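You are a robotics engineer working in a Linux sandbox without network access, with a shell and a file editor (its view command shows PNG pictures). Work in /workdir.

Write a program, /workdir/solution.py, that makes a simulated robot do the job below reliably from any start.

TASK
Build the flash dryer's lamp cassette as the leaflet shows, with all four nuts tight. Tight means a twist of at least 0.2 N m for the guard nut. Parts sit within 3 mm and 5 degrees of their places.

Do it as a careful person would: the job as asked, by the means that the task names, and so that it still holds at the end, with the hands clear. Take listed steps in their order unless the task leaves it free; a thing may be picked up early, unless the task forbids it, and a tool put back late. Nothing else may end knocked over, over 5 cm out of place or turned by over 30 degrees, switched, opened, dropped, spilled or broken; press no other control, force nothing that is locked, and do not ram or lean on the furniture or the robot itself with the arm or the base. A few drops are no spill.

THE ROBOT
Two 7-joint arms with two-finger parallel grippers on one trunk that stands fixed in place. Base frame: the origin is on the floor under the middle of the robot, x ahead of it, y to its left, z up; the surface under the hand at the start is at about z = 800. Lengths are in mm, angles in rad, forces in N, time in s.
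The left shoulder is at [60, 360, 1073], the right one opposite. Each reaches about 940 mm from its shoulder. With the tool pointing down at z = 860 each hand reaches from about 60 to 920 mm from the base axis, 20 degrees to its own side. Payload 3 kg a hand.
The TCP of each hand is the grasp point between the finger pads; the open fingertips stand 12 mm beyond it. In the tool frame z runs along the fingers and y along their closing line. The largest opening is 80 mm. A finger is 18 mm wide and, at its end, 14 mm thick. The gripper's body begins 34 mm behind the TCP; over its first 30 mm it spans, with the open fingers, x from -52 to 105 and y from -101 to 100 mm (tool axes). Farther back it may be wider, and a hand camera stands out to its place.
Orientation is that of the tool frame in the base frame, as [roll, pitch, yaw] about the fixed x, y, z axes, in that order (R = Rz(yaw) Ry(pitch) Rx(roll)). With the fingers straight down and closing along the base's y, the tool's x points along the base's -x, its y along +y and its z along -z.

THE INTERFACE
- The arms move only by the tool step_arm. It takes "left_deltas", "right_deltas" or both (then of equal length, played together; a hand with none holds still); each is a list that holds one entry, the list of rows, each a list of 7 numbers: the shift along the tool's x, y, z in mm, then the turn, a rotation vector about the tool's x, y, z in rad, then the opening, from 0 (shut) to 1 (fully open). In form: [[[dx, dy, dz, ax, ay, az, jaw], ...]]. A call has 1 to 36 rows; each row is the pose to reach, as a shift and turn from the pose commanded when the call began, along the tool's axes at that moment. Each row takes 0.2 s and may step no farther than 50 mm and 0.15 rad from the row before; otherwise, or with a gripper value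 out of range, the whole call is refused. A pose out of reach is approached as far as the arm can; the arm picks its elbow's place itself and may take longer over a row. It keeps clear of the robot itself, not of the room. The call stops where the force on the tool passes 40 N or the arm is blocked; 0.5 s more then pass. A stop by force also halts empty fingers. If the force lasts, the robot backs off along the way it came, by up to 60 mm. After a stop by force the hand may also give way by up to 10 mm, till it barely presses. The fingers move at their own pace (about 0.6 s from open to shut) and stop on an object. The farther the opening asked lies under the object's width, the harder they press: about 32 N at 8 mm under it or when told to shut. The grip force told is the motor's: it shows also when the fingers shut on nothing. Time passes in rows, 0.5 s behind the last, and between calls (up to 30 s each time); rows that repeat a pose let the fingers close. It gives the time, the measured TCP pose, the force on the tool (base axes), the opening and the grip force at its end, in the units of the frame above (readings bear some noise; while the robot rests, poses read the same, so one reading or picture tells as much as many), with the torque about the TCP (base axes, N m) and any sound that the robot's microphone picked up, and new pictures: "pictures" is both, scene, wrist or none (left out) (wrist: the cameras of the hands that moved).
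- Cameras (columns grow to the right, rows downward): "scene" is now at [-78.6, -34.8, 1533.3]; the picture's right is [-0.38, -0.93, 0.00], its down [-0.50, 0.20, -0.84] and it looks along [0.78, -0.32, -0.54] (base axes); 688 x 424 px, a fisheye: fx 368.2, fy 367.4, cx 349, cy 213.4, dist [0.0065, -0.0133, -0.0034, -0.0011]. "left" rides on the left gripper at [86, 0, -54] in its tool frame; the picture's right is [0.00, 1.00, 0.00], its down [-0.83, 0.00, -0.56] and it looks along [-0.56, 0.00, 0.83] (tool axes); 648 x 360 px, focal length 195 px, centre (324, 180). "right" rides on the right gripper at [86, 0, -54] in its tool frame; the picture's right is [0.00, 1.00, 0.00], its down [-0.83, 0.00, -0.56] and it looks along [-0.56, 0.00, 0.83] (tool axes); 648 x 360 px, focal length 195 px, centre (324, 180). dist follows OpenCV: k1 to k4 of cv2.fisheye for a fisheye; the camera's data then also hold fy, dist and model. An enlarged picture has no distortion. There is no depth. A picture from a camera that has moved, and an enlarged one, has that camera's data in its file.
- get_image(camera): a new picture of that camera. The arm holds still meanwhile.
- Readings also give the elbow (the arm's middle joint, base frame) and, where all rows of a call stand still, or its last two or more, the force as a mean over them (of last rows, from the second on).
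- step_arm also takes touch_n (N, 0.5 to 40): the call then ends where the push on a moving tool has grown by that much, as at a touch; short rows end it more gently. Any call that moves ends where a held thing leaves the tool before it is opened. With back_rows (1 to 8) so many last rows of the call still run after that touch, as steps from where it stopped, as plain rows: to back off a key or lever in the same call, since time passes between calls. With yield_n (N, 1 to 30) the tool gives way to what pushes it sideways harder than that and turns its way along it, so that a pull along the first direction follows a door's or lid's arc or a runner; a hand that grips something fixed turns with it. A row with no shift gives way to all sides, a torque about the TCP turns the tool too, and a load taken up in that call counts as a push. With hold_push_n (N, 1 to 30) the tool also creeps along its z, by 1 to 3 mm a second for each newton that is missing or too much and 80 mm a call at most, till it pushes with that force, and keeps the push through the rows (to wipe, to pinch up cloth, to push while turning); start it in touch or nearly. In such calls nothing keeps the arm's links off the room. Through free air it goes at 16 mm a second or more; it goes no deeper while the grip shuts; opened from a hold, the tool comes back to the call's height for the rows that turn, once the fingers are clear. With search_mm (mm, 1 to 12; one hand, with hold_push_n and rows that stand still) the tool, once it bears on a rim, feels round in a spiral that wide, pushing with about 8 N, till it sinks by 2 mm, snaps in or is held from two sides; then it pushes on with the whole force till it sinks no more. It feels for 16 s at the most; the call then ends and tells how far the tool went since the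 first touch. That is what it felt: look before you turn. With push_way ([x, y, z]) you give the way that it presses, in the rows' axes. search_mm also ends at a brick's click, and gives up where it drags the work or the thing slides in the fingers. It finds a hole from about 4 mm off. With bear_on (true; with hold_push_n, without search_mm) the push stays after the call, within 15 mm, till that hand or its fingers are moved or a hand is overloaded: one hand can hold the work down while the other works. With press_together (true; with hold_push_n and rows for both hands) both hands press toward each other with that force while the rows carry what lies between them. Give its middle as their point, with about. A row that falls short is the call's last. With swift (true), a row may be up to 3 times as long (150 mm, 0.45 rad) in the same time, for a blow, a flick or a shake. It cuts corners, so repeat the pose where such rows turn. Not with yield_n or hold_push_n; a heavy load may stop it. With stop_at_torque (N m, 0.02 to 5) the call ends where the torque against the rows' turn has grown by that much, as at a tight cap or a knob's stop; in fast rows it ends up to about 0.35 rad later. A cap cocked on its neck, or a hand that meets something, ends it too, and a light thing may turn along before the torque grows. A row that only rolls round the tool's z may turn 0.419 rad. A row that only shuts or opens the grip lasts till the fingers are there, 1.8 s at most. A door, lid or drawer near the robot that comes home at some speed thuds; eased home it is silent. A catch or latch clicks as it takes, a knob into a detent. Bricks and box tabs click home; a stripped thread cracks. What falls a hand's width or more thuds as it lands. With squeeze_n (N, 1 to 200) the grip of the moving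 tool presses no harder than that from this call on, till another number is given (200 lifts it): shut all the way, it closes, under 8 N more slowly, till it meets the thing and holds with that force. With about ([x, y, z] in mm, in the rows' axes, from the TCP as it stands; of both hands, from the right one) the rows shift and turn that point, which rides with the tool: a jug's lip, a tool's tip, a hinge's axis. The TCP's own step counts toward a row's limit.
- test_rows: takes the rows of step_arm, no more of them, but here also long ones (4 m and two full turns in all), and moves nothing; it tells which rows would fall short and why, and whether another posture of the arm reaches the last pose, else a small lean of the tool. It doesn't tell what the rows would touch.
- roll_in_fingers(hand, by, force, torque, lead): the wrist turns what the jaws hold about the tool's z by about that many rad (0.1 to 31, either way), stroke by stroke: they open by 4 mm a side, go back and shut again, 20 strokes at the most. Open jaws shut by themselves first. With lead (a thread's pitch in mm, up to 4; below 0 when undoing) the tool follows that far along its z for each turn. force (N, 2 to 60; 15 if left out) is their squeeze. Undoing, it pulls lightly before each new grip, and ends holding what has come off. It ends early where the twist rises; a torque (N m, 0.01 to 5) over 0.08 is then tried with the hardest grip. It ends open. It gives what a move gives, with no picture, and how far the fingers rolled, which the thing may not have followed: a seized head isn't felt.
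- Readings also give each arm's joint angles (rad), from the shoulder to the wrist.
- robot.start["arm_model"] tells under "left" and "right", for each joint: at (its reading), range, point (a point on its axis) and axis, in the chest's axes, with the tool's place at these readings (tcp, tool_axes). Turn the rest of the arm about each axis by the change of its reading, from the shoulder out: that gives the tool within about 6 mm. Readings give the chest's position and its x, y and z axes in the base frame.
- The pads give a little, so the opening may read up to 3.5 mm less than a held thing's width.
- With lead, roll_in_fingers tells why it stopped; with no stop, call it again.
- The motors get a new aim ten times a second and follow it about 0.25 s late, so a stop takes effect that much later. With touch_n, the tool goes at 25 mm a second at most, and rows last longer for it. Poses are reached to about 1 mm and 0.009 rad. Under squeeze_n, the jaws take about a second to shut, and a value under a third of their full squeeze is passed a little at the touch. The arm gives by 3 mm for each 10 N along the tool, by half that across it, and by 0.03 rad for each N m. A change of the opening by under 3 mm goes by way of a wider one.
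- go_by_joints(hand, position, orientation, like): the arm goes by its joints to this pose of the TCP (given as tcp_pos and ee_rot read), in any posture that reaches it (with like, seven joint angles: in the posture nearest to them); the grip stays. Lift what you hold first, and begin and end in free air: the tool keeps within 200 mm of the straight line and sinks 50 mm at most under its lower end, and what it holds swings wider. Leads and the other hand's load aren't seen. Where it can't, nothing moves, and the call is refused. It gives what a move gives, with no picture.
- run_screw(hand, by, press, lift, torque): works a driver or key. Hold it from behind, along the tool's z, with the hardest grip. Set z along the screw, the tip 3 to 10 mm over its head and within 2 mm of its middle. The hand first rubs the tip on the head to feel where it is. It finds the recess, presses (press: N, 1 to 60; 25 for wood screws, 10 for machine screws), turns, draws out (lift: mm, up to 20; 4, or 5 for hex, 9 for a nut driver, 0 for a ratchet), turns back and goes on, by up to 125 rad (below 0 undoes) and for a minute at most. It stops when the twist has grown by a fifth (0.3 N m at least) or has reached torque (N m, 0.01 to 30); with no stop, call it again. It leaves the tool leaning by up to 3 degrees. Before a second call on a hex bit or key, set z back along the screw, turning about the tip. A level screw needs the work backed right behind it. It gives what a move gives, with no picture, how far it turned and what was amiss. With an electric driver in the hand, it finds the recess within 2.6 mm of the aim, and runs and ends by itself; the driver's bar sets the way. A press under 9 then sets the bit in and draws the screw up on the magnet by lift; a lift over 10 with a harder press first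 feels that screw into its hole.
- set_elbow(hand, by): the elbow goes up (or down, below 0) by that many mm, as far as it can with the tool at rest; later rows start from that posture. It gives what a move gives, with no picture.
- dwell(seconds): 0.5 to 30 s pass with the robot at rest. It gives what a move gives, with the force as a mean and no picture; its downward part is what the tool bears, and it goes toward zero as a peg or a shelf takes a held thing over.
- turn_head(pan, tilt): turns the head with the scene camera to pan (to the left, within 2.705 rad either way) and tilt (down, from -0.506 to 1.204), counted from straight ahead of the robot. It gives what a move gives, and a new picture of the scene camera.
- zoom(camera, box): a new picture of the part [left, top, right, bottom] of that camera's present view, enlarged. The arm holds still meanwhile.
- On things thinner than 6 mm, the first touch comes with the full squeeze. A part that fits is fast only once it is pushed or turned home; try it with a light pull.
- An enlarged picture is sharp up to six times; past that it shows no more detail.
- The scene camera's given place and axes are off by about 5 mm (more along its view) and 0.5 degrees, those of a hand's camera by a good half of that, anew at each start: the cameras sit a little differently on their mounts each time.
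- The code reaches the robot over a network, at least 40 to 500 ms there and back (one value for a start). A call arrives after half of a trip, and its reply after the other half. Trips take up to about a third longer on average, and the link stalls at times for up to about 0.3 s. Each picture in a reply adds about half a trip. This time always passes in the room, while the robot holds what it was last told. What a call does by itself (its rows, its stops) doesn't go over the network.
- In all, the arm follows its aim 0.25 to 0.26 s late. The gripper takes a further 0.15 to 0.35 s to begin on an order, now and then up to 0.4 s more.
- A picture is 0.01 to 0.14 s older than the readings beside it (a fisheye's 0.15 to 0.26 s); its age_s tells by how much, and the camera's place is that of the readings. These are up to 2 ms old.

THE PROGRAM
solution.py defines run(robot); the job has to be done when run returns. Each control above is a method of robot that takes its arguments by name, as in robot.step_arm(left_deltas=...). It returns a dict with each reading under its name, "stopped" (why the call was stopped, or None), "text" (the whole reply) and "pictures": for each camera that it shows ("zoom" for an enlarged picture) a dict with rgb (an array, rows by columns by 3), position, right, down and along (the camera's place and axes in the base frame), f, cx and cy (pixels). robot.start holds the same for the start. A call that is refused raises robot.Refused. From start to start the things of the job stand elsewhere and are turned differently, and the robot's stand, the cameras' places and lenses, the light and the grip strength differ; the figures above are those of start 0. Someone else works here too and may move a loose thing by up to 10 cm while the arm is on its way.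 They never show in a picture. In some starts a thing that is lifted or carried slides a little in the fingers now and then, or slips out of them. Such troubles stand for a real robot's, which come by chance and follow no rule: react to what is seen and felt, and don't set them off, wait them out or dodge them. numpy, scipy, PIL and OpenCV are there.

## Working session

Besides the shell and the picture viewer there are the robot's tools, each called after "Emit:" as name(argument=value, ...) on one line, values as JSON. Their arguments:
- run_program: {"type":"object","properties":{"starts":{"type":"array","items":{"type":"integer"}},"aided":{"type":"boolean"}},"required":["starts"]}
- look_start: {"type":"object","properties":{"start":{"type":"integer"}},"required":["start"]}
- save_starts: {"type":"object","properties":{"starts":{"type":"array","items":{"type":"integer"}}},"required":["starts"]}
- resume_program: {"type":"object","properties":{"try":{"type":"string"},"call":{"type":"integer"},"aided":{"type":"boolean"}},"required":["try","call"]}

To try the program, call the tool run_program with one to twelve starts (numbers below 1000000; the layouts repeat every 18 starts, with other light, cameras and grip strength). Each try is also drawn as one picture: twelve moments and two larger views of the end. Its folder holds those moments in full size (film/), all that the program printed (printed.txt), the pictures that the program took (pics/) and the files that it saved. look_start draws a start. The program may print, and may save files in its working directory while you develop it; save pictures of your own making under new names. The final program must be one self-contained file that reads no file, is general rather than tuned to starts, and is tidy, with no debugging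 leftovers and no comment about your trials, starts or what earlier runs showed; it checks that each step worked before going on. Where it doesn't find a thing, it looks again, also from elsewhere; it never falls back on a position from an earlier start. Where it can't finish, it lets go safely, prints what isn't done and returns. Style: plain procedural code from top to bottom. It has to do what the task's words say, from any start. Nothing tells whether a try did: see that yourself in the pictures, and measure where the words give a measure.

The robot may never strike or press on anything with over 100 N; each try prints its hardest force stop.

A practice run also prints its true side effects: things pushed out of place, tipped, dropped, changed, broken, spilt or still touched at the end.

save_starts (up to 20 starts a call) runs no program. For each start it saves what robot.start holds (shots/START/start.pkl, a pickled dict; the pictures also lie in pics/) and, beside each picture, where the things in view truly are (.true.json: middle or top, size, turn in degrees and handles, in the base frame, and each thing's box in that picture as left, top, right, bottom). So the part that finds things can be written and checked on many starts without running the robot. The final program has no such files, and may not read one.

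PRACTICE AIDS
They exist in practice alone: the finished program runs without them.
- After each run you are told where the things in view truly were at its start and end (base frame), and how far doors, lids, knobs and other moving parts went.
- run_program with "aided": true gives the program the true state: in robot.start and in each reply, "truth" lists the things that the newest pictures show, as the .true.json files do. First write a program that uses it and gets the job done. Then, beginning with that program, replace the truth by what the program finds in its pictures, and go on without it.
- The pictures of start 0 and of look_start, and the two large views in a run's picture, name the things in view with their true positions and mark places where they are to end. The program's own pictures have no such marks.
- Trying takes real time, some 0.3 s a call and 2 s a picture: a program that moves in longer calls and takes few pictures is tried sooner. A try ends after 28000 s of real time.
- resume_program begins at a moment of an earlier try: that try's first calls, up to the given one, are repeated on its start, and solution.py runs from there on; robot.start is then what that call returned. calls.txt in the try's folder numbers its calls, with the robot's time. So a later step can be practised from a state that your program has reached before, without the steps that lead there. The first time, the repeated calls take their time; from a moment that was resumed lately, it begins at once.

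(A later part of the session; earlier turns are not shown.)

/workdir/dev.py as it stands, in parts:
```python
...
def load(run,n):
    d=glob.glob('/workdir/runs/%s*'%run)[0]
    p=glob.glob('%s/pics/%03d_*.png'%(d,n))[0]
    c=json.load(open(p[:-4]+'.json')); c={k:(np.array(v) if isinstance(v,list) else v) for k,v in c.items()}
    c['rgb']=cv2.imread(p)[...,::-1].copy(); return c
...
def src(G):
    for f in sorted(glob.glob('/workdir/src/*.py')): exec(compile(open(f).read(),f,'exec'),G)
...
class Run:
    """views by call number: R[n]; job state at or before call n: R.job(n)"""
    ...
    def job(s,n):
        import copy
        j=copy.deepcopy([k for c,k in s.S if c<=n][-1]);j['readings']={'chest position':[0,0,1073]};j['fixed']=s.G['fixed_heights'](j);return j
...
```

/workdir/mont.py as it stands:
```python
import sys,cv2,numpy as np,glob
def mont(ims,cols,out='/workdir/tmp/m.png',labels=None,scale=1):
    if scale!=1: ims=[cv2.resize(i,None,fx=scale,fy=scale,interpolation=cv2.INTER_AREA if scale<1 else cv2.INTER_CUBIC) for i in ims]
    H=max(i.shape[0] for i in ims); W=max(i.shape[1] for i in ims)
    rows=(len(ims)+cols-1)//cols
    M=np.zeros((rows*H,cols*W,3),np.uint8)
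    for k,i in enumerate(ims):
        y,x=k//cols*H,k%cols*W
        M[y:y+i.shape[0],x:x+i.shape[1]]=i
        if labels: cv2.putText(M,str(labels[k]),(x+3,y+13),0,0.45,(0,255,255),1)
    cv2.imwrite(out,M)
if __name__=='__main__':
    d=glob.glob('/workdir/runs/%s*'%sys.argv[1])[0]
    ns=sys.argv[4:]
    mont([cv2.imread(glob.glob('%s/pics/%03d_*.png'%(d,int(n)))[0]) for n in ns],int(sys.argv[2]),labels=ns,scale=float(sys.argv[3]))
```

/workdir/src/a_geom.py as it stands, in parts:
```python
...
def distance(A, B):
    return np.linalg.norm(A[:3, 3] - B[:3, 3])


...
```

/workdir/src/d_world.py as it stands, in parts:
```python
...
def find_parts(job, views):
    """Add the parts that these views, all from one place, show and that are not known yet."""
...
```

```bash
cd /workdir && cat src/f_look.py src/g_plan.py
```

```text
# ---------------------------------------------------------------- looking

MOUNT = pose_of_axes((86.2, 0, -54), (-0.8273, 0, -0.5617), (-0.5617, 0, 0.8273))
MOUNT_LEEWAY = (4, 4, 4, 0.008, 0.008, 0.008, 0.005, 0.003, 0.003)
TILES = [(-90, 370), (-90, -370), (170, 310), (170, -310), (-90, 120), (-90, -120), (130, 0)]
LOOKOUTS = [("left", 130, 330), ("left", 140, 80), ("left", -110, 330), ("left", -90, 80),
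            ("right", 140, -100), ("right", 130, -330), ("right", -110, -330), ("right", -90, -100)]


def corrected(view, x):
    """A view with corrections to its camera's place, turn, focal length and centre."""
    return dict(view, pose=view["pose"] @ pose(x[:3], x[3:6]), f=view["f"] * (1 + x[6]),
                centre=view["centre"] + view["f"] * x[7:9])


def zoom(job, camera, middle, height):
    """A view of the part of a camera's picture around this pixel."""
    size = np.array(job["robot"].start["pictures"][camera]["rgb"].shape[1::-1])
    box = np.round(np.multiply(min(height, size[1]), (1 if camera == "scene" else size[0] / size[1], 1)))
    corner = np.clip(np.round(middle - box / 2), 0, size - box)
    picture = call(job, "zoom", camera=camera, box=[int(v) for v in (*corner, *(corner + box))])["pictures"]["zoom"]
    view = dict(rgb=picture["rgb"], pose=pose_of_axes(picture["position"], picture["down"], picture["along"]),
                f=picture["f"], centre=np.array([picture["cx"], picture["cy"]]) - 0.5,
                fingers=[], slopes={}, board=job["board tints"].get(camera))
    if camera in SIDES:
        job["offsets"][camera].append((tool_now(job, camera) @ MOUNT - view["pose"])[:3, 3])
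        view["pose"] = shifted(view["pose"], np.mean(job["offsets"][camera][-12:], axis=0))
        view["tool"] = view["pose"] @ inverse(MOUNT)
        own = finger_blocks(reading(job, camera, "finger_gap") - 1) + HAND_BLOCKS[:1]
        view["fingers"] = [(model(blocks=own), view["tool"])]
    trace_view(job, camera, view)
    return corrected(view, job["corrections"][camera])


def hand_view(job, hand, points, margin):
    """A view of these points and margin mm around them from a hand's camera."""
    whole = job["robot"].start["pictures"][hand]
    camera = dict(pose=tool_now(job, hand) @ MOUNT, f=whole["f"], centre=np.array([whole["cx"], whole["cy"]]))
    camera = corrected(camera, job["corrections"][hand])
    around = np.vstack([points + margin * way for way in (*np.eye(3), *-np.eye(3))])
    pixels = np.clip(project(camera, around), 0, whole["rgb"].shape[1::-1])
    width, height = np.ptp(pixels, axis=0)
    return zoom(job, hand, (pixels.min(0) + pixels.max(0)) / 2, max(height, width / 1.8, 60))


def whole_view(job, hand):
    return zoom(job, hand, np.zeros(2), np.inf)


def scene_view(job, point, height):
    """A view around a point from the scene camera, this many pixels high."""
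    whole = job["scene picture"]
    local = carry(inverse(pose_of_axes(whole["position"], whole["down"], whole["along"])), point)
    lens = np.array([[whole["f"], 0, whole["cx"]], [0, whole["fy"], whole["cy"]], [0, 0, 1]])
    middle = cv2.fisheye.distortPoints((local[:2] / local[2])[None, None], lens, np.array(whole["dist"]))
    return zoom(job, "scene", middle[0, 0], height)


def face(job, point):
    x, y, z = point - job["scene picture"]["position"]
    reply = call(job, "turn_head", pan=float(np.arctan2(y, x)), tilt=float(np.arctan2(-z, np.hypot(x, y))))
    job["scene picture"] = reply["pictures"]["scene"]
    call(job, "dwell", seconds=0.5)


def locate_bench(job):
    """Find cassette and leaflet roughly, with the scene camera."""
    for x, y in ((700, -50), (700, 250), (700, -350), (550, 0)):
        face(job, np.array([x, y, TABLE_HEIGHT]))
        view = scene_view(job, (x, y, TABLE_HEIGHT), 300)
        job["bench"] = find_bench(view)
        if job["bench"] is not None:
            job["board tints"]["scene"] = board_tint(job, view)
            face(job, job["bench"][:3, 3])
            if locate_leaflet(job):
                return
    raise RuntimeError("the cassette and its leaflet are not to be seen")


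def locate_leaflet(job):
    leaflet = find_leaflet(job, scene_view(job, carry(job["bench"], (330, 0, 100)), 200))
    if leaflet is not None:
        job["leaflet"] = leaflet
        job["fixed"] = fixed_heights(job)
    return leaflet is not None


def within_reach(job, hand, place, spin, lean):
    """A tool pose at this place or nearer, spun from the arm's plane and leaning away from the shoulder."""
    outward = unit((place - shoulder(job, hand)) * (1, 1, 0))
    T = tool_pose(place, np.arctan2(outward[1], outward[0]) + spin, lean * np.cross(outward, UP))
    while posture(job, hand, T)[0] > FULL_STRETCH - 20:
        T = shifted(T, -5 * outward)
    return T


def calibrate_hand(job, hand):
    """Look at the cassette from all sides, and fit how the camera sits and where the cassette is."""
    use_hand(job, hand)
    middle = job["bench"][:3, 3]
    outward = unit((middle - shoulder(job, hand)) * (1, 1, 0))
    views = []
    for spin, lean, short in ((85, 0, 10), (0, 25, 90), (-90, 0, 10), (-180, 25, 20)):
        T = within_reach(job, hand, middle - short * outward + 125 * UP, spin * SIDES[hand] * DEG, lean * DEG)
        travel(job, hand, T, WIDEST)
        views.append(hand_view(job, hand, carry(job["bench"], CASSETTE["skin"]), 8))
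    rough = search(views, CASSETTE, [job["bench"]], lattice(((3, 0, 0), 8), ((0, 3, 0), 8)), 6)[0]

    def bench_at(x):
        return rough @ pose(x[9:12], x[12] * UP)

    x = adjust(lambda x: [(corrected(view, x), CASSETTE, bench_at(x)) for view in views],
               (*MOUNT_LEEWAY, 6, 6, 2, 0.02), (8, 7, 6, 5, 4, 3, 2, 1.5, 1, 1))
    views = [corrected(view, x) for view in views]
    trace('calibrated', hand, x[:3], x[3:9] * 1000, bench_at(x), [agreement([v], CASSETTE, bench_at(x)) for v in views])
    if agreement(views, CASSETTE, bench_at(x))[0] < 0.4:
        return False
    job["corrections"][hand], job["bench"] = x[:9], bench_at(x)
    job["board tints"][hand] = np.median([board_tint(job, view) for view in views], axis=0)
    return True


def scene_views(job):
    use_hand(job, None)
    return [scene_view(job, carry(job["bench"], (x, y, 0)), 112) for x, y in TILES]


def calibrate_scene(job):
    """Fit how the scene camera sits, now that the hands have measured where the cassette is."""
    use_hand(job, None)
    view = scene_view(job, job["bench"][:3, 3], 112)
    rough = search([view], CASSETTE, [job["bench"]], lattice((2 * X, 18), (2 * Y, 14)), 3)[0]
    seen, expected = (project(view, T[:3, 3]) for T in (rough, job["bench"]))
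    first = np.zeros(9)
    first[3:5] = (seen - expected)[::-1] * (1, -1) / view["f"]
    job["corrections"]["scene"] = first + adjust(lambda x: [(corrected(view, first + x), CASSETTE, job["bench"])],
                                                 (5, 5, 8, 0.01, 0.01, 0.01, 0.005, 0.001, 0.001), (5, 3, 2, 1.5, 1))
    trace('scene', job['corrections']['scene'][:3], job['corrections']['scene'][3:] * 1000, agreement([corrected(view, job['corrections']['scene'])], CASSETTE, job['bench']))


def all_found(job):
    return len(job["parts"]) == len(SEATS)


def survey(job):
    """Bring the list of parts up to date: from the scene camera, and from above for what that misses."""
    views = scene_views(job)
    built = [kind for kind in SHAPES if any(is_seated(job, part) for part in parts_of(job, kind))]
    for part in job["parts"]:
        if part["kind"] in built[:-1] and is_seated(job, part):
            continue
        shape, others = SHAPES[part["kind"]], obstacles(job, part["pose"], part)
        near = showing(views, shape, part["pose"])
        if near and agreement(near, shape, part["pose"], others)[1] > 25:
            T = refine(near, shape, part["pose"], (1, 1, *FLAT[2:5], 0.01), (2.5, 1.5, 1), others)
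            if not is_there(near, part["kind"], T, others):
                forget(job, part)
    find_parts(job, views)
    for hand, x, y in LOOKOUTS:
        if not all_found(job):
            use_hand(job, hand)
            travel(job, hand, within_reach(job, hand, carry(job["bench"], (x, y, 180)), 0, 0), WIDEST)
            middles = carry(job["bench"], list(itertools.product((x - 65, x + 65), (y - 60, y + 60), [0])))
            find_parts(job, [hand_view(job, hand, middle, 90) for middle in middles])
    job["surveyed"] = True


def refit_small(part, view, others):
    """A saddle's or nut's pose in a first close view. The earlier view helps to tell which side is up."""
    kind, shape, before = part["kind"], SHAPES[part["kind"]], part["pose"]
    eye = (part["views"] + [view])[0]["pose"][:3, 3]
    sight = pose_of_axes(eye, Y, before[:3, 3] - eye)[:3, :3].T
    turns = [turned(before, k * DEG * UP) for k in (0, -8, 8)]
    T = search([view], shape, turns, lattice(*zip(2 * sight, (4, 4, 10))), 2, others)[0]
    T = best_refined([view], shape, [T], FREE, others)
    lies = products(turns_about(X, (0, 90, 180, 270)), turns_about(UP, (0, 90) if kind == "saddle" else (0,)))
    fits = []
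    for lie in (*lies, *products(turns_about(Y, (90, 270)), turns_about(UP, (0, 90)))):
        pairs = [([v], best_refined([v], shape, [P @ lie], FREE, others))
                 for v, P in zip([view] + part["views"], (T, before))]
        fits.append((sum(merit(views, shape, P, others) for views, P in pairs), pairs[0][1]))
    return max(fits, key=lambda fit: fit[0])[1]


def refit(job, part, view, rough):
    """Fit a part's pose to a new view. Tells whether that shows the part there.

    A single view tells heights poorly, so the part is taken to lie level unless it clearly does not.
    """
    kind, shape, T = part["kind"], SHAPES[part["kind"]], part["pose"]
    ground, others = terrain(job, part), obstacles(job, T, part)
    views = [view] if rough else part["views"] + [view]
    rests = []
    if rough and kind in SMALL:
        T = refit_small(part, view, others)
    else:
        rests = [fit_long(job, ground, views, kind, T[:3, 3], yaw_of(T))] if rough else []
        T = best_refined(views, shape, [T, *rests], FREE if kind in SMALL else (3, 3, 3, 0.03, 0.03, 0.1), others)
    trace('  refit', kind, part['pose'], '->', T, merit(views, shape, T, others))
    if not is_seated(job, dict(part, pose=T)):
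        rests += rests_along(job, ground, shape, turned(T, righting(T)), view["pose"][:3, 3])
        rest = best_refined(views, shape, rests, FLAT, others)
        near = distance(rest, T) + shape["radius"] * turn_between(rest, T) < (3 if kind in SMALL else 6)
        sunk = headroom(job, ground, carry(T, shape["skin"]), -3).min() < -3
        trace('  rests', rest, near, sunk, merit(views, shape, rest, others))
        if near or merit(views, shape, rest, others) > (0.4 if sunk else 0.9) * merit(views, shape, T, others):
            T = rest
    part["pose"], part["views"] = T, to_keep([view])
    return is_there([view], kind, T, others)


def check_part(job, hand, part, rough):
    """Look at a part with a hand's camera. If it is not there, it is struck off the list."""
    kind, T = part["kind"], part["pose"]
    views = [hand_view(job, hand, carry(T, SHAPES[kind]["skin"]), 28 if rough else 14)]
    if refit(job, part, views[0], rough):
        return True
    forget(job, part)
    if kind in SMALL:
        T = fit_small(job, terrain(job), views, kind, T[:3, 3])
    else:
        T = fit_long(job, terrain(job), views, kind, T[:3, 3], yaw_of(T))
    if is_there(views, kind, T, obstacles(job, T)):
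        part["pose"] = T
        job["parts"].append(part)
        return True
    job["surveyed"] = False
    return False


def check_grip(job, hand):
    """Fit how the held part sits in the fingers, and where the cassette under it is by now."""
    part = job["held"]
    kind, shape = part["kind"], SHAPES[part["kind"]]
    skin = carry(tool_now(job, hand) @ inverse(part["grip"]), shape["skin"])
    close = skin if kind in SMALL else carry(tool_now(job, hand), [(0, 0, 10), (100, 0, 10)])
    views = [whole_view(job, hand), hand_view(job, hand, np.vstack([close, close - 25 * UP]), 12)]
    tool = views[-1]["tool"]
    frame = pose_of_axes(tool[:3, 3], tool[:3, 1], pad_upward(tool))
    T = tool @ inverse(part["grip"])
    others = [(CASSETTE, job["bench"])]
    pitches = [turned(T, k * (4 if kind in SMALL else 1.5) * DEG * tool[:3, 1], tool[:3, 3]) for k in range(-6, 7)]
    shifts = lattice((frame[:3, 0], 12), (frame[:3, 2], 8))
    slid, tipped = (search(views, shape, poses, shifts, 1, others)[0] for poses in ([T], pitches))
    fits = []
    for start, doubt in ((T, 0), (slid, 0.05), (tipped, 0.15)):
        T = refine(views, shape, start, (2, 0.5, 2, 0.01, 0.03, 0.01), (2, 1.5, 1, 0.6), others, frame)
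        share, count = agreement(views, shape, T, others, 0.6)
        fits.append((share * count / (count + 15) - doubt, T))
    T = max(fits, key=lambda fit: fit[0])[1]
    trace('  grip', inverse(part['grip']), '->', inverse(tool) @ T, [fit[0] for fit in fits])
    if is_there(views, kind, T, others):
        part["grip"] = inverse(T) @ tool
    follow_bench(job, views, [(shape, T)])


def follow_bench(job, views, others):
    """The board can creep on the table: fit the cassette anew, and move what is built with it."""
    others = others + [(SHAPES[part["kind"]], part["pose"]) for part in job["parts"]]
    bench = refine(views, CASSETTE, job["bench"], (0.5, 0.5, 0.01, 1e-4, 1e-4, 0.001), (2, 1.2, 0.8), others)
    trace('  bench', (bench - job['bench'])[:3, 3], yaw_of(bench) * 1000, agreement(views, CASSETTE, bench, others))
    if agreement(views, CASSETTE, bench, others)[0] > 0.35:
        for part in [part for part in job["parts"] if is_seated(job, part)]:
            part["pose"] = bench @ inverse(job["bench"]) @ part["pose"]
        job["bench"] = bench


# ---------------------------------------------------------------- choosing grips and places

def grips_of(kind, closings, middle, pitches, depths, slides=(0,), shifts=(0,)):
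    """Tool poses in a part's frame, each with its width and its cost.

    The fingers close along one of the closings and reach the middle at one of the depths (best first).
    Slides run along the part, shifts across the fingers. For a lamp at the very tips, these go down to the ground.
    """
    hand = model(blocks=[box + [[-4], [4]] for box in HAND_BLOCKS])
    grips = []
    for number, ((closing, width), pitch) in enumerate(itertools.product(closings, pitches)):
        square = pose_of_axes(middle, closing, X if closing[2] else -UP)
        for depth, slide, shift in itertools.product(depths, slides, shifts):
            T = square @ pose((slide, 0, 0), (0, pitch * DEG, 0)) @ pose((shift, 0, -depth))
            skin = carry(inverse(T), SHAPES[kind]["skin"])
            if kind in SMALL or np.isinf(first_hit(hand, skin, np.tile(200 * UP, (len(skin), 1)))).all():
                cost = ((depth - depths[0]) / 4) ** 2 + (slide / 30) ** 2 + abs(shift) / 4
                room = -0.5 if kind == "lamp" and depth > 9 else 1
                grips.append(dict(pose=T, width=width, cost=cost, room=room, family=(number, slide)))
    return grips


ALL_ROUND = range(0, 360, 5)
GRIPS = dict(
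    saddle=grips_of("saddle", [(X, 20), (Y, 24), (UP, 24), (-UP, 24)], (0, 0, 0), ALL_ROUND, (7, 10, 14),
                    shifts=(0, -4, 4)),
    nut=grips_of("nut", [(Y, 26)], (0, 0, 2.5), ALL_ROUND, (4, 6, 8, 10), shifts=(0, -3, 3)),
    lamp=grips_of("lamp", [(Y, 13)], (0, 0, 0), range(-40, 41, 5), (4, 7, 8.5, 10, 11.5), range(-66, 67, 22))
    + grips_of("lamp", [(Y, 10)], (0, 0, 0), range(-40, 41, 5), (4, 7, 8.5, 10, 11.5), (-89, 89)),
    bar=grips_of("bar", [(Y, 18)], (0, 0, 0), range(-30, 31, 5), (8.5, 10.5), range(-40, 41, 10))
    + grips_of("bar", [(UP, 10)], (0, 0, 0), range(60, 121, 10), (6, 9)),
    guard=grips_of("guard", [(X, 12)], (0, 0, 4), range(-35, 36, 5), (2, 5), range(-30, 31, 15)))
HAND_CORNERS = cloud(HAND_BLOCKS, 300)
FINGER_CORNERS = cloud(finger_blocks(0.01)[::3], 300)
SETTING_TURNS = products(turns_about(UP, range(0, 360, 15)), DOWN @ turns_about(Y, range(-45, 46, 5)))
RELEASE_GAP, DETOUR_COST = 7.0, 5.0


def rough_costs(job, ground, hand, tools, gap):
    """The strain of tool poses; inf also where a corner of the hand would lie in the ground."""
    costs = strain(job, hand, tools)
    fine = np.isfinite(costs)
    corners = np.vstack([FINGER_CORNERS + np.sign(FINGER_CORNERS) * (0, gap / 2, 0), HAND_CORNERS])
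    points = corners @ tools[fine][:, :3, :3].transpose(0, 2, 1) + tools[fine][:, None, :3, 3]
    costs[fine] += np.where(headroom(job, ground, points, 2).min(1) > -0.5, 0, np.inf)
    return costs


def cheapest_first(costs):
    return np.argsort(costs)[:np.isfinite(costs).sum()]


def free_spots(job, ground):
    """Some points of the board that have room around them and that both hands reach, with their costs."""
    bare = abs(ground[0] - level(job, BOARD_TOP)) < 1.5
    room = cv2.distanceTransform(bare.astype(np.uint8), cv2.DIST_L2, 5)[::5, ::5]
    points = np.moveaxis(np.mgrid[0:MAP_SIZE[0]:5, 0:MAP_SIZE[1]:5], 0, -1) + job["bench"][:2, 3] + MAP_CORNER
    far = np.max([np.linalg.norm(points - shoulder(job, hand)[:2], axis=2) for hand in SIDES], axis=0)
    costs = np.where(room > 15, np.maximum(50 - room, 0) / 6 + np.maximum(far - 760, 0) / 20 + far / 1000, np.inf)
    spots = []
    while len(spots) < 6 and np.isfinite(costs.min()):
        cell = peak(-costs)
        spots.append((np.append(points[cell], level(job, BOARD_TOP)), costs[cell]))
        costs[np.linalg.norm(points - points[cell], axis=2) < 50] = np.inf
    return spots


def put_aside(job, ground, hand, kind, grip, width):
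    """The best way to set a held part down on the board, as near to upright as it can be, or None."""
    turns = SETTING_TURNS @ pose(turn=-turn_of(grip))
    ups = turns[:, 2, :3]
    tips = np.arccos(np.minimum(abs(ups).max(1), 1))
    steady = tips < (26 if kind in SMALL else 4) * DEG
    turns, costs = turns[steady], (6 * (1 - np.round(ups[:, 2])) + (tips / (20 * DEG)) ** 2)[steady]
    turns[:, 2, 3] = -(SHAPES[kind]["skin"] @ turns[:, 2, :3].T).min(0)
    if "spots" not in ground:
        ground["spots"] = free_spots(job, ground)
    places = products([pose(point) for point, _ in ground["spots"]], turns)
    costs = np.add.outer([cost for _, cost in ground["spots"]], costs).ravel()
    costs += rough_costs(job, ground, hand, places @ grip, width + 2 * RELEASE_GAP)
    for k in cheapest_first(costs):
        below = carry(places[k], SHAPES[kind]["skin"]) * (1, 1, 0) + level(job, BOARD_TOP) * UP
        if (headroom(job, ground, below, 12).min() > -1.5 and headroom(job, ground, below, -3).max() < 1.5
                and room_for_hand(job, ground, hand, places[k] @ grip, width + 2 * RELEASE_GAP) > 1):
            return dict(place=places[k], seat=None, cost=costs[k] + DETOUR_COST)
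    return None


def put_in(job, ground, hand, seat, grip, width):
    """The best way to put a held part in its seat, or None. A nut must also be turned there."""
    places = job["bench"] @ seat[1] @ SYMMETRIES[seat[0]]
    turns = turns_about(UP, (0, -40, -80, -120) if seat[0] == "nut" else (0,))
    tools = places[:, None] @ turns @ grip
    costs = 2 * rough_costs(job, ground, hand, tools, width + RELEASE_GAP).mean(1)
    for k in cheapest_first(costs):
        if all(room_for_hand(job, ground, hand, T, width + RELEASE_GAP) > 1 for T in tools[k]):
            return dict(place=places[k], seat=seat, cost=costs[k])
    return None


def ways_to_grip(job, ground, hand, kind, T):
    """For each grip and each way to take it on a part at T: the tool's pose, its cost and the part's width.

    A saddle may be gripped askew: it turns as the fingers shut.
    """
    skews = np.array((0, -12, 12, -24, 24) if kind == "saddle" else (0,)) * DEG
    lies = products([turned(T, skew * UP) for skew in skews], SYMMETRIES[kind])
    skews = np.repeat(abs(skews), len(SYMMETRIES[kind]))
    poses, costs, widths = (np.array([grip[key] for grip in GRIPS[kind]]) for key in ("pose", "cost", "width"))
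    tools = lies @ poses[:, None]
    costs = rough_costs(job, ground, hand, tools, widths.max()) + np.add.outer(costs, 6 * skews)
    return tools, costs, np.add.outer(widths, 20 * skews)


def best_pick(job, ground, hand, grip, tools, costs, widths):
    """The cheapest way to take a grip with room for the open fingers: its cost, tool pose and opening."""
    best = (np.inf, None, None)
    for k in cheapest_first(costs):
        for spare, margin, extra in ((14, 4, 0), (10, 4, 0.4), (7, 3, 1), (6, 2, 2)):
            if costs[k] + extra < best[0] and all(room_for_hand(job, ground, hand, tools[k], gap, margin) > grip["room"]
                                                  for gap in (widths[k] + spare, grip["width"])):
                best = (costs[k] + extra, tools[k], widths[k] + spare)
    return best


def can_grip(job, ground, kind, T):
    for hand in SIDES:
        tools, costs, widths = ways_to_grip(job, ground, hand, kind, T)
        for k in cheapest_first(costs.min(1)):
            if best_pick(job, ground, hand, GRIPS[kind][k], tools[k], costs[k], widths[k])[0] < np.inf:
                return True
    return False


def plan_move(job, ground, hand, part, seat, limit, near=None):
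    """The best way under a limit of cost for a hand to bring a part to the seat or, without one, aside.

    A grip like the pose near is preferred.
    """
    kind, grips = part["kind"], GRIPS[part["kind"]]
    tools, costs, widths = ways_to_grip(job, ground, hand, kind, part["pose"])
    costs += 2 * part["tries"] + 0.5 * (hand != job["hand"])
    if near is not None:
        costs += 0.3 * np.linalg.norm(tools[..., :3, 0] - near[:3, 0], axis=-1)
    best, served = None, set()
    for k in cheapest_first(costs.min(1)):
        grip = grips[k]
        if costs[k].min() + (0 if seat else DETOUR_COST) >= limit:
            break
        if grip["family"] in served:
            continue
        if seat:
            put = put_in(job, ground, hand, seat, grip["pose"], grip["width"])
        else:
            put = put_aside(job, ground, hand, kind, grip["pose"], grip["width"])
        if put:
            cost, tool, opening = best_pick(job, ground, hand, grip, tools[k], costs[k], widths[k])
            if cost < costs[k].min() + 0.5:
                served.add(grip["family"])
            if cost + put["cost"] < limit:
                limit = cost + put["cost"]
                best = dict(hand=hand, part=part, tool=tool, opening=opening, grip=grip, seat=seat, cost=limit)
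    return best


def best_move(job, parts, hands, seat=None, near=None):
    """The best move of any of these parts toward a seat, straight or by way of the board, or None."""
    grounds = [terrain(job, part) for part in parts]
    best = None
    for goal in (seat, None):
        for (part, ground), hand in itertools.product(zip(parts, grounds), hands):
            if goal is None or goal[0] == part["kind"]:
                best = plan_move(job, ground, hand, part, goal, best["cost"] if best else np.inf, near) or best
    return best


def freeing_shift(job, ground, lamp):
    """The first leg of the shortest way, along a lamp and then across it, to where it can be gripped, or None."""
    skin = carry(lamp["pose"], SHAPES["lamp"]["skin"])
    along, across = pose(turn=yaw_of(lamp["pose"]) * UP)[:3, :2].T
    legs = itertools.product(range(-140, 141, 20), range(-60, 61, 3))
    for a, b in sorted(legs, key=lambda leg: abs(leg[0]) / 2 + abs(leg[1]))[1:]:
        way = np.vstack([np.linspace(0, a * along, 8), a * along + np.linspace(0, b * across, 8)])
        ends = [shifted(lamp["pose"], way[-1] + miss * across) for miss in (-2, 0, 2)]
        if (headroom(job, ground, skin + way[:, None], -3).min() > -2
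                and all(can_grip(job, ground, "lamp", T) for T in ends)):
            return a * along if a else b * across
    return None


def best_nudge(job, ground, lamp, shift):
    """How the shut fingers best shift a lamp, or None: they push it lengthwise, or roll it under their tips.

    A rolling lamp goes half as far as the tips, and no farther than these are wide.
    """
    way, axis, middle = unit(shift), lamp["pose"][:3, 0], lamp["pose"][:3, 3]
    rolls = abs(way @ axis) < 0.5
    lengths = np.minimum((4, 7, 10, 14) if rolls else (20, 40, 70), np.linalg.norm(shift))
    nudges = []
    for hand, yaw, lean, aside, length in itertools.product(SIDES, (-90, 90), range(-45, 46, 3), (0, -1, 1), lengths):
        T = tool_pose(middle, yaw_of(lamp["pose"]) + yaw * DEG, lean * DEG * axis)
        if rolls:
            T = T @ pose((0, 40 * aside, -FINGERTIP - 6.5))
            run_up = run_out = length / 2 * T[:3, 0] * np.sign(T[:3, 0] @ way)
        else:
            T = shifted(T @ pose((0, 0, -FINGERTIP - 1)), 4 * aside * np.cross(axis, UP) - 114.5 * way)
            run_up, run_out = 6 * way, 0
        ends = np.array([shifted(T, -run_up), shifted(T, length * way + run_out)])
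        cost = strain(job, hand, ends).mean() + 2 * abs(aside) - length / 2
        nudges.append(dict(hand=hand, ends=ends, shift=length * way, rolls=rolls, cost=cost))
    for k in cheapest_first([nudge["cost"] for nudge in nudges]):
        hand, (first, last) = nudges[k]["hand"], nudges[k]["ends"]
        if all(room_for_hand(job, ground, hand, T, SHUT) > 1 for T in (first, *steps(first, last, 8))):
            return nudges[k]
    return None
```

```bash
cd /workdir && cat src/h_work.py; cat dev.py ed.py t18.py t24.py
```

```text
# ---------------------------------------------------------------- handling the parts

SQUEEZE = dict(saddle=200, lamp=22, bar=200, guard=200, nut=200)
LEAD, SNUG, TIGHT = 1.0, 0.13, 0.31
LIGHT_GRIP, CLEAR_OF_NUT = 21.0, 36.0


def is_holding(job, hand):
    return abs(reading(job, hand, "finger_gap") - job["held"]["width"] + 1) < 4


def held_pose(job, hand):
    return tool_now(job, hand) @ inverse(job["held"]["grip"])


def downward(job, hand):
    """The way down, in the tool's axes."""
    return (-tool_now(job, hand)[2, :3]).tolist()


def back_off(job, hand, opening=None):
    now = tool_now(job, hand)
    follow(job, hand, [shifted(now, rise * pad_upward(now)) for rise in (4, 10, 18, 28)], opening)


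def approach(job, plan):
    """Look at the part from high above and again from close by. Tells whether it is there."""
    hand, part = plan["hand"], plan["part"]
    believed = part["pose"][:3, 3]
    for height in (100, 35):
        tool = shifted(plan["tool"], part["pose"][:3, 3] - believed)
        travel(job, hand, raised(tool, height), plan["opening"])
        if not check_part(job, hand, part, rough=height == 100):
            return False
    return True


def pick_up(job, plan):
    """Grip a part and lift it a little. Tells whether it is in the hand."""
    hand, part, tool = plan["hand"], plan["part"], plan["tool"]
    above = shifted(tool, 18 * pad_upward(tool))
    now = tool_now(job, hand)
    if np.linalg.norm((now - above)[:2, 3]) > 6 or turn_between(now, tool) > 0.12:
        if not travel(job, hand, above, plan["opening"]):
            return False
    job["openings"][hand] = plan["opening"]
    if feel_to(job, hand, above):
        feel_to(job, hand, tool if plan["grip"]["room"] > 0 else raised(tool, -5))
    trace('  at part', (tool_now(job, hand) - tool)[:3, 3], reading(job, hand, 'contact_force'))
    if distance(tool_now(job, hand), raised(tool, -1)) < 4:
        if plan["grip"]["room"] < 0:
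            follow(job, hand, [raised(tool_now(job, hand), -1.5)])
        set_fingers(job, hand, SHUT, squeeze_n=SQUEEZE[part["kind"]])
        miss = inverse(tool) @ tool_now(job, hand)
        part.update(grip=plan["grip"]["pose"] @ pose(miss[:3, 3] * (1, 0, 1)), width=plan["grip"]["width"])
        job["held"] = part
        if is_holding(job, hand) and feel_to(job, hand, raised(tool, 10), 15) and is_holding(job, hand):
            trace('  holding', reading(job, hand, 'finger_gap'), reading(job, hand, 'gripper_force'), reading(job, hand, 'contact_force'))
            forget(job, part)
            return True
        job["held"] = None
        feel_to(job, hand, tool)
        set_fingers(job, hand, plan["opening"])
    back_off(job, hand)
    job["surveyed"] = False
    return False


def let_go(job, hand, opening, place):
    """Open the fingers, draw them out, and see how the part has come to lie."""
    part = job["held"]
    set_fingers(job, hand, opening)
    back_off(job, hand)
    part.update(pose=place, views=[])
    job["held"] = None
    job["parts"].append(part)
    return check_part(job, hand, part, rough=not is_seated(job, part))


def settled(kind, T):
    """The pose into which a part falls back when it is set down on the board with a tilt."""
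    skin = carry(T, SHAPES[kind]["skin"])
    return turned(T, righting(T), skin[skin[:, 2].argmin()])


def set_aside(job, hand, place):
    """Lower the held part till it touches the board, and let go. Tells whether it got there."""
    part = job["held"]
    feel_to(job, hand, raised(place, -3) @ part["grip"], 5)
    trace('  aside', (held_pose(job, hand) - place)[:3, 3])
    if held_pose(job, hand)[2, 3] - place[2, 3] > 8:
        return False
    let_go(job, hand, part["width"] + 2 * RELEASE_GAP, settled(part["kind"], place))
    return True


def comes_free(job, hand, rise):
    """Pull the held part up lightly. Tells whether it came along."""
    start = tool_now(job, hand)
    for _ in range(2):
        if feel_to(job, hand, raised(start, rise), 5):
            break
    trace('  pull', (tool_now(job, hand) - start)[:3, 3], reading(job, hand, 'contact_force'))
    return tool_now(job, hand)[2, 3] - start[2, 3] > rise / 3


def slide_home(job, hand, place):
    """Lower the held part into its seat, feeling for the way in. Tells whether it got to the bottom."""
    part = job["held"]

    def miss():
        trace('  short', (held_pose(job, hand) - place)[:3, 3], reading(job, hand, 'contact_force'))
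        return (held_pose(job, hand) - place)[:3, 3]

    for _ in range(3):
        feel_to(job, hand, raised(place, -4) @ part["grip"])
        if miss()[2] < 3.8 or not is_holding(job, hand):
            break
        step_rows(job, hand, [np.zeros(6)] * 2, hold_push_n=8, search_mm=2.5, push_way=downward(job, hand))
        if miss()[2] > ENTRY[part["kind"]] - 2 or np.hypot(*miss()[:2]) > 4:
            return False
    return miss()[2] < 3.8 and is_holding(job, hand)


def insert(job, hand, place):
    """Put the held part in its seat, and let go. Tells whether it went in."""
    part = job["held"]
    kind, entry = part["kind"], ENTRY[part["kind"]]
    on_bench = inverse(job["bench"]) @ place
    if not feel_to(job, hand, raised(place, entry + 4) @ part["grip"]) or not is_holding(job, hand):
        return False
    check_grip(job, hand)
    place = job["bench"] @ on_bench
    feel_to(job, hand, raised(place, entry + 1.5) @ part["grip"])
    if kind == "nut":
        place, stays = raised(place, THREAD), start_nut(job, hand, place)
    else:
        stays = slide_home(job, hand, place) or not comes_free(job, hand, entry + 4)
    if not stays or not is_holding(job, hand):
        return False
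    if let_go(job, hand, part["width"] + RELEASE_GAP, place) and is_seated(job, part):
        part["pose"] = place
    return True


def deliver(job, hand, seat):
    """Bring the held part to the seat, or else to a free spot on the board."""
    part = job["held"]
    for attempt in range(7):
        if not is_holding(job, hand):
            print("a", part["kind"], "slipped out of the fingers")
            job.update(held=None, surveyed=False)
            return
        ground = terrain(job)
        put = put_in(job, ground, hand, seat, part["grip"], part["width"]) if seat and attempt < 4 else None
        put = put or put_aside(job, ground, hand, part["kind"], part["grip"], part["width"])
        if not put:
            break
        trace(' put', put['seat'] is not None, put['place'], put['cost'])
        on_bench = inverse(job["bench"]) @ put["place"]
        if not travel(job, hand, put["place"] @ part["grip"]) or not is_holding(job, hand):
            continue
        check_grip(job, hand)
        place = job["bench"] @ on_bench
        tool = place @ part["grip"]
        if (turn_between(tool, tool_now(job, hand)) < 0.1
                and room_for_hand(job, ground, hand, tool, part["width"] + RELEASE_GAP) > -0.5
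                and (insert if put["seat"] else set_aside)(job, hand, place)):
            return
    raise RuntimeError(f"there is no place to put the {part['kind']}")


def look_at(job, part):
    """Look at a part from above with the nearer hand. Tells whether it is there."""
    place = part["pose"][:3, 3]
    hand = min(SIDES, key=lambda hand: np.linalg.norm(place - shoulder(job, hand)))
    use_hand(job, hand)
    for height in (130, 70):
        travel(job, hand, within_reach(job, hand, place + height * UP, -180 * SIDES[hand] * DEG, 20 * DEG), WIDEST)
        if not check_part(job, hand, part, rough=height == 130):
            return False
    return True


def nudge_lamp(job, lamp, nudge):
    """Push or roll a lamp, and see where it has come to lie."""
    hand, (first, last) = nudge["hand"], nudge["ends"]
    use_hand(job, hand)
    if travel(job, hand, first, SHUT) and feel_to(job, hand, raised(first, 8)):
        if nudge["rolls"]:
            feel_to(job, hand, raised(first, -5), 4.5)
            now = tool_now(job, hand)
            rows = steps(now, raised(last, now[2, 3] - first[2, 3]), 1)
            follow(job, hand, rows, hold_push_n=4, push_way=downward(job, hand))
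        elif feel_to(job, hand, first):
            feel_to(job, hand, last)
        trace('  nudged', (tool_now(job, hand) - last)[:3, 3], reading(job, hand, 'contact_force'))
        lamp.update(pose=shifted(lamp["pose"], nudge["shift"]), views=[])
    back_off(job, hand)
    look_at(job, lamp)


def make_room(job, parts, seat):
    """For parts that offer no grip: look closer, then give a move that clears a neighbour away, or shift a lamp."""
    part = min(parts, key=lambda part: part["tries"])
    kind = part["kind"]
    part["tries"] += 1
    if not look_at(job, part) or best_move(job, [part], SIDES, seat):
        return None
    for other in job["parts"]:
        if other is not part and not is_seated(job, other) and distance(other["pose"], part["pose"]) < 220:
            plan = can_grip(job, terrain(job, part, other), kind, part["pose"]) and best_move(job, [other], SIDES)
            if plan:
                return plan
    ground = terrain(job, part)
    shift = freeing_shift(job, ground, part) if kind == "lamp" else None
    nudge = None if shift is None else best_nudge(job, ground, part, shift)
    trace('FREE', part['kind'], part['pose'], shift, nudge and list(nudge.values()))
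    if nudge:
        nudge_lamp(job, part, nudge)
    elif part["tries"] > 4:
        raise RuntimeError(f"a {kind} lies where it cannot be gripped")
    return None


def fill_seat(job, seat):
    """Make one move toward filling a seat. Loose parts that lie on the cassette come first."""
    loose = [part for part in job["parts"] if not is_seated(job, part)]
    in_the_way = [part for part in loose if (abs(carry(
        inverse(job["bench"]) @ part["pose"], SHAPES[part["kind"]]["skin"])[:, :2]) < 102).all(1).any()]
    parts = in_the_way or [part for part in loose if part["kind"] == seat[0]]
    if not parts:
        if job["searches"] == 3:
            raise RuntimeError(f"a {seat[0]} is not to be found")
        job.update(searches=job["searches"] + 1, surveyed=False)
        return
    plan = best_move(job, parts, SIDES, seat) or make_room(job, parts, seat)
    if not plan:
        return
    trace('PLAN', plan['hand'], plan['part']['kind'], plan['part']['pose'], plan['tool'], plan['opening'], plan['seat'] is not None, plan['cost'])
    hand, part = plan["hand"], plan["part"]
    use_hand(job, hand)
    if approach(job, plan) and not is_seated(job, part):
        plan = best_move(job, [part], [hand], seat, tool_now(job, hand))
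        trace(' replan', plan and (plan['tool'], inverse(plan['grip']['pose']), plan['opening'], plan['seat'] is not None, plan['cost']))
        if plan and pick_up(job, plan):
            deliver(job, hand, plan["seat"])
        else:
            part["tries"] += 1


# ---------------------------------------------------------------- turning the nuts

def turn_nut(job, hand, stud, angle, pace, **options):
    """Turn the hand clockwise about a stud, sinking with the thread. Tells whether nothing stopped it."""
    now = tool_now(job, hand)
    upright = now[2, 2] < -0.999
    axis, about = (UP, np.zeros(3)) if upright else (-now[2, :3], carry(inverse(now), stud))
    count = int(abs(angle) / (pace if upright else min(pace, 0.14))) + 1
    rows = [[*(axis * a * LEAD / (2 * np.pi)), *(axis * a)] for a in np.linspace(0, angle, count + 1)[1:]]
    return step_rows(job, hand, rows, **options, **({} if upright else dict(about=about.tolist())))


def start_nut(job, hand, place):
    """Set the held nut on its stud and turn it till the thread takes it. Tells whether it holds."""
    if feel_to(job, hand, raised(place, 2) @ job["held"]["grip"]) or not is_holding(job, hand):
        return False
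    trace('  nut off', (held_pose(job, hand) - place)[:3, 3], reading(job, hand, 'contact_force'))
    turn_nut(job, hand, place[:3, 3], 120 * DEG, 0.2, hold_push_n=4, push_way=downward(job, hand))
    trace('  nut off', (held_pose(job, hand) - place)[:3, 3], reading(job, hand, 'contact_force'))
    return is_holding(job, hand) and not comes_free(job, hand, 14)


def best_stroke(job, nut):
    """The hand, the tool pose and the angle with which a nut on its stud is best turned."""
    ground, best = terrain(job, nut), (-np.inf, None, None, 0)
    yaws = range(0, -360, -10)
    for hand, pitch in itertools.product(SIDES, (0, -10, 10, -15, 15, -20, 20, -30, 30)):
        grip = raised(DOWN, 2.5) @ pose(turn=pitch * DEG * Y) @ pose((0, 0, -4 - abs(pitch) / 7))
        tools = pose((*nut["pose"][:2, 3], level(job, 50))) @ turns_about(UP, yaws) @ grip
        fine = np.isfinite(strain(job, hand, tools))
        fine &= [room_for_hand(job, ground, hand, T, CLEAR_OF_NUT) > 1 for T in tools]
        for first in range(len(yaws)):
            angle = (np.roll(fine, -first).argmin() - 1) * 10 * DEG
            worth = angle - abs(pitch) / 20 - (pitch != 0) + (hand == job["hand"]) / 2
            if angle > 0.5 and worth > best[0]:
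                best = (worth, hand, raised(tools[first], nut["pose"][2, 3] - level(job, 50)), angle)
    if best[1] is None:
        raise RuntimeError("a nut is out of reach")
    return best[1:]


def pull_tight(job, hand, stud, angle):
    """Turn the gripped nut in small steps till the twist at the wrist stays high. Tells whether it does."""
    twists = [0, 0]
    for _ in range(int(angle / 0.07)):
        turn_nut(job, hand, stud, 0.07, 0.04)
        twists.append(reading(job, hand, "wrist_torque")[2])
        if np.mean(twists[-3:]) > TIGHT:
            break
    trace('  twists', twists[2:])
    return np.mean(twists[-3:]) > TIGHT


def tighten(job, nut):
    """Run a nut down with a light grip, stroke by stroke, and pull it tight with a firm one."""
    hand, tool, angle = best_stroke(job, nut)
    trace('TIGHTEN', hand, tool, angle)
    use_hand(job, hand)
    travel(job, hand, tool, CLEAR_OF_NUT)
    grip = inverse(nut["pose"]) @ tool
    follow_bench(job, [whole_view(job, hand)], [])
    snug = False
    for _ in range(int(60 / angle) + 4):
        stud = nut["pose"][:3, 3]
        feel_to(job, hand, nut["pose"] @ grip)
        gripped = set_fingers(job, hand, SHUT if snug else LIGHT_GRIP, squeeze_n=200) > LIGHT_GRIP + 1.5
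        before = posture(job, hand, tool_now(job, hand))[1]
        if gripped and snug:
            snug = nut["tight"] = pull_tight(job, hand, stud, min(angle, 1.2))
        elif gripped:
            snug = not turn_nut(job, hand, stud, angle, 0.4, stop_at_torque=SNUG)
        done = before - posture(job, hand, tool_now(job, hand))[1]
        trace('  stroke', snug, done, tool_now(job, hand), reading(job, hand, 'wrist_torque'), reading(job, hand, 'contact_force'), reading(job, hand, 'gripper_force'))
        nut["pose"] = raised(nut["pose"], -min(done * LEAD / (2 * np.pi), stud[2] - level(job, 50)))
        set_fingers(job, hand, CLEAR_OF_NUT)
        if nut.get("tight") or not gripped:
            break
        turn_nut(job, hand, stud, -done, 0.4)
    back_off(job, hand)
    job["surveyed"] = nut.get("tight")


# ---------------------------------------------------------------- the job

def prepare(job):
    """Clear the view, find the cassette and set the cameras right."""
    for hand in ("right", "left"):
        park(job, hand)
    locate_bench(job)
    for hand in ("right", "left"):
        if not (calibrate_hand(job, hand) or calibrate_hand(job, hand)):
            raise RuntimeError(f"the {hand} hand's camera does not show the cassette")
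    calibrate_scene(job)
    locate_leaflet(job)
    job["fixed"] = fixed_heights(job)


def build(job):
    """Fill the seats in their order, looking the bench over after each kind of part; then tighten the nuts."""
    prepare(job)
    stage = None
    for _ in range(90):
        trace_state(job)
        seats = open_seats(job)
        slack = [nut for nut in parts_of(job, "nut") if not nut.get("tight")]
        due = seats[0][0] if seats else "nut" if slack else "last look"
        if due != stage or not job["surveyed"]:
            stage = due
            survey(job)
        elif seats:
            fill_seat(job, seats[0])
        elif slack:
            tighten(job, slack[-1])
        else:
            return
    raise RuntimeError("too many moves went wrong")


def withdraw(job):
    """Lower what is still held till it bears on something, let go, and take the hand away."""
    hand = job["hand"]
    if job["held"]:
        feel_to(job, hand, raised(tool_now(job, hand), TABLE_HEIGHT - tool_now(job, hand)[2, 3]))
        job["held"] = None
    if hand:
        set_fingers(job, hand, min(reading(job, hand, "finger_gap") + RELEASE_GAP, WIDEST))
    use_hand(job, None)


def report(job):
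    """Print what is not done."""
    due = [kind for kind, _ in open_seats(job)]
    for kind in dict.fromkeys(due):
        print(f"not done: {due.count(kind)} {kind}(s) not in place")
    tight = sum(1 for nut in parts_of(job, "nut") if nut.get("tight"))
    print(f"{tight} of {COUNTS['nut']} nuts are tight")


def run(robot):
    job = {"robot": robot, "readings": dict(robot.start), "scene picture": robot.start["pictures"]["scene"],
           "offsets": {hand: [] for hand in SIDES}, "openings": {hand: WIDEST for hand in SIDES},
           "corrections": {camera: np.zeros(9) for camera in ("scene", *SIDES)}, "board tints": {},
           "parts": [], "hand": None, "held": None, "surveyed": False, "searches": 0}
    for step in (build, withdraw):
        try:
            step(job)
        except (RuntimeError, robot.Refused) as trouble:
            print("stopped:", trouble)
    report(job)
import json,glob,cv2,numpy as np,pickle
from mont import mont
np.set_printoptions(precision=2,suppress=True,linewidth=170)
def load(run,n):
    d=glob.glob('/workdir/runs/%s*'%run)[0]
    p=glob.glob('%s/pics/%03d_*.png'%(d,n))[0]
    c=json.load(open(p[:-4]+'.json')); c={k:(np.array(v) if isinstance(v,list) else v) for k,v in c.items()}
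    c['rgb']=cv2.imread(p)[...,::-1].copy(); return c
def ray(c,u,v):
    d=c['along']+c['right']*(u-c['cx'])/c['f']+c['down']*(v-c['cy'])/c['f']; return d/np.linalg.norm(d)
def onz(c,u,v,z,ax=2):
    d=ray(c,u,v); return c['position']+d*(z-c['position'][ax])/d[ax]
def tri(*obs):
    A=np.zeros((3,3));b=np.zeros(3)
    for c,u,v in obs:
        d=ray(c,u,v);M=np.eye(3)-np.outer(d,d);A+=M;b+=M@c['position']
    return np.linalg.solve(A,b)
def mkview(c):
    T=np.eye(4); R=np.column_stack([c['right'],c['down'],c['along']]); u,s,vt=np.linalg.svd(R); T[:3,:3]=u@vt; T[:3,3]=c['position']
    return dict(rgb=c['rgb'],pose=T,f=c['f'],centre=np.array([c['cx']-.5,c['cy']-.5]),fingers=[],slopes={})
def draw(G,view,things,others=(),scale=1,gain=1):
    im=cv2.resize(view['rgb'][...,::-1],None,fx=scale,fy=scale,interpolation=cv2.INTER_CUBIC); im=np.clip(im*float(gain),0,255).astype(np.uint8)
    cols=[(0,0,255),(0,255,0),(255,0,255),(255,255,0)]
    for k,(shape,T) in enumerate(things):
        p,w=G['shown_edges'](view,shape,T,others)
        for u,v in (G['project'](view,G['carry'](T,p))+.5)*scale-.5:
            cv2.circle(im,(int(u*16),int(v*16)),8,cols[k%4],-1,cv2.LINE_AA,4)
    return im
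def fmt(a):
    if isinstance(a,np.ndarray) and a.shape==(4,4):
        return '<%.1f %.1f %.1f y%.1f t%.1f>'%(*a[:3,3],np.degrees(np.arctan2(a[1,0],a[0,0])),np.degrees(np.arccos(np.clip(a[2,2],-1,1))))
    if isinstance(a,(float,np.floating)): return '%.2f'%a
    if isinstance(a,(tuple,list,np.ndarray)): return '('+' '.join(fmt(x) for x in a)+')'
    return str(a)
def trace(*a): print(*[fmt(x) for x in a])
def src(G):
    for f in sorted(glob.glob('/workdir/src/*.py')): exec(compile(open(f).read(),f,'exec'),G)
def unpickle(p):
    out=[]
    with open(p,'rb') as f:
        while True:
            try: out.append(pickle.load(f))
            except EOFError: return out
class Run:
    """views by call number: R[n]; job state at or before call n: R.job(n)"""
    def __init__(s,G,run):
        s.G=G;s.d=glob.glob('/workdir/runs/%s*'%run)[0] if '_' not in run else '/workdir/runs/'+run;V=unpickle(s.d+'/views.pkl');P=sorted(glob.glob(s.d+'/pics/*_zoom.png'),key=lambda p:int(p.split('/')[-1].split('_')[0]))
        assert len(V)==len(P),(len(V),len(P));s.V={v['call']:dict(v,path=p) for v,p in zip(V,P)};s.S=unpickle(s.d+'/states.pkl')
    def __getitem__(s,n):
        G=s.G;v=dict(s.V[n],rgb=cv2.imread(s.V[n]['path'])[...,::-1].copy(),slopes={},fingers=[])
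        if v['camera']!='scene': v['fingers']=[(G['model'](blocks=G['finger_blocks'](v['gap']-1)+G['HAND_BLOCKS'][:1]),v['tool'])]
        return v
    def im(s,n,gain=1): return np.clip(cv2.imread(s.V[n]['path'])*float(gain),0,255).astype('uint8')
    def job(s,n):
        import copy
        j=copy.deepcopy([k for c,k in s.S if c<=n][-1]);j['readings']={'chest position':[0,0,1073]};j['fixed']=s.G['fixed_heights'](j);return j
    def show(s,ns,cols=3,scale=.66,gain=1): mont([s.im(n,gain) for n in ns],cols,labels=ns,scale=scale)
def edit(f,*pairs):
    import glob
    p=glob.glob('/workdir/src/%s_*.py'%f)[0] if len(f)==1 else f;s=open(p).read()
    for a,b in zip(pairs[::2],pairs[1::2]):
        if isinstance(a,tuple):
            i=s.index(a[0]);j=s.index(a[1],i+1) if a[1] else len(s);s=s[:i]+b+s[j:]
        else:
            assert s.count(a)==1,(s.count(a),a);s=s.replace(a,b)
    open(p,'w').write(s)
from dev import *
import time
src(globals());G=globals()
base=Run(G,'016_start10').job(999)
for s in (4,10,12,15,16,14,17,8):
    th={}
    for f in glob.glob('/workdir/shots/%d/pics/*.true.json'%s):
        for t in json.load(open(f))['things']: th[tuple(t['centre'])]=t
    bars=[t['centre'] for t in th.values() if t['name']=='keeper bar'];c=np.mean(bars,0)
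    job=dict(base,bench=pose((c[0]+128,c[1],820)),leaflet=shifted(base['leaflet'],(c[0]+128-675,c[1]+80-30,0)));job['fixed']=fixed_heights(job)
    job['parts']=[dict(kind='lamp',pose=pose((*t['centre'][:2],{806:806.4,807:806.4,818:818.4}.get(t['centre'][2],829)),t['yaw']*DEG*UP),tries=0,views=[]) for t in th.values() if t['name']=='quartz lamp' and t['centre'][2]!=829]
    p=max(job['parts'],key=lambda p:p['pose'][0,3])
    job['parts']+=[dict(kind=k,pose=job['bench']@T,tries=0) for k,T in SEATS[:11]]
    for _ in range(6):
        t0=time.time();pl=best_move(job,[p],SIDES,SEATS[11])
        trace(s,p['pose'],pl and (pl['hand'],pl['tool'],inverse(pl['grip']['pose']),pl['opening'],pl['seat'] is not None,pl['cost']),time.time()-t0)
        if pl: break
        g=terrain(job,p);sh=freeing_shift(job,g,p);st=sh is not None and best_nudge(job,g,p,sh);trace('   ',sh,st and list(st.values()),time.time()-t0)
        if not st: break
        p['pose']=shifted(p['pose'],st['shift'])
from dev import *
import resource,time,sys
src(globals());G=globals();tr=trace
def trace(*a):pass
cv2.setNumThreads(1)
for run in sys.argv[1:]:
    R=Run(G,run);job=R.job(32);t0=time.time();job['parts']=[]
    find_parts(job,[R[n] for n in range(33,40)]);tr(run,len(job['parts']),[p['pose'] for p in parts_of(job,'lamp')],time.time()-t0,resource.getrusage(0).ru_maxrss/1e3)
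```

```bash
cd /workdir && ls runs | tail -20 && cat > t24.py <<'EOF'
from dev import *
import resource,time,sys
src(globals());G=globals();tr=trace
if '-v' not in sys.argv:
    def trace(*a):pass
cv2.setNumThreads(1)
def truth(s):
    th={}
    for f in glob.glob('/workdir/shots/%d/pics/*.true.json'%(s%18)):
        for t in json.load(open(f))['things']: th[tuple(t['centre'])]=t
    return list(th.values())
NAMES={'quartz lamp':'lamp','keeper bar':'bar'}
for run in [a for a in sys.argv[1:] if a[0]!='-']:
    R=Run(G,run);job=R.job(R.S[0][0]);t0=time.time();job['parts']=[]
    ns=[n for n in sorted(R.V) if n>R.S[0][0] and R.V[n]['camera']=='scene'][:7]
    find_parts(job,[R[n] for n in ns])
    old=R.S[1][1]['parts'];odd=[]
    for p in old:
        d=min([(distance(p['pose'],q['pose']),k) for k,q in enumerate(job['parts']) if q['kind']==p['kind']] or [(999,0)])
        if d[0]>3: odd.append((p['kind'],p['pose'],job['parts'][d[1]]['pose']))
    tr(run,len(job['parts']),len(old),odd,time.time()-t0,resource.getrusage(0).ru_maxrss/1e3)
EOF
export OPENBLAS_NUM_THREADS=1; (python3 t24.py $(ls runs | grep -E '^016_') 2>&1 | tail -12) & (python3 t24.py 017_start0 017_start2 017_start4 017_start16 2>&1 | tail); wait
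```

```text
014_start13
014_start3
015_start0
015_start13
015_start3
016_start0
016_start10
016_start11
016_start13
016_start3
016_start6
017_start0
017_start10
017_start12
017_start16
017_start2
017_start3
017_start4
017_start6
018_start4
017_start0 19 19 () 12.46 332.93
017_start2 19 19 () 13.09 400.44
017_start4 19 19 () 11.26 400.70
017_start16 19 19 ((lamp <830.4 178.8 828.5 y89.9 t0.0> <860.5 185.2 805.8 y89.8 t0.0>)) 11.05 400.72
016_start0 19 19 ((lamp <720.2 229.6 828.6 y88.0 t0.0> <715.8 229.7 828.4 y90.1 t0.0>)) 12.60 330.64
016_start10 19 19 ((bar <547.8 -339.3 824.8 y89.9 t0.0> <550.5 -340.6 821.8 y89.9 t0.0>)) 10.86 370.49
016_start11 19 19 ((lamp <858.9 290.2 806.6 y90.1 t0.0> <829.7 279.8 828.9 y90.0 t0.0>)) 11.09 370.49
016_start13 19 19 ((lamp <859.2 237.4 806.2 y90.0 t0.0> <829.8 229.9 828.5 y89.9 t0.0>) (saddle <864.3 259.8 824.0 y130.4 t0.6> <871.6 257.6 812.1 y131.4 t1.0>)) 15.02 370.49
016_start3 19 19 () 12.70 370.49
016_start6 19 19 () 13.55 370.49
```

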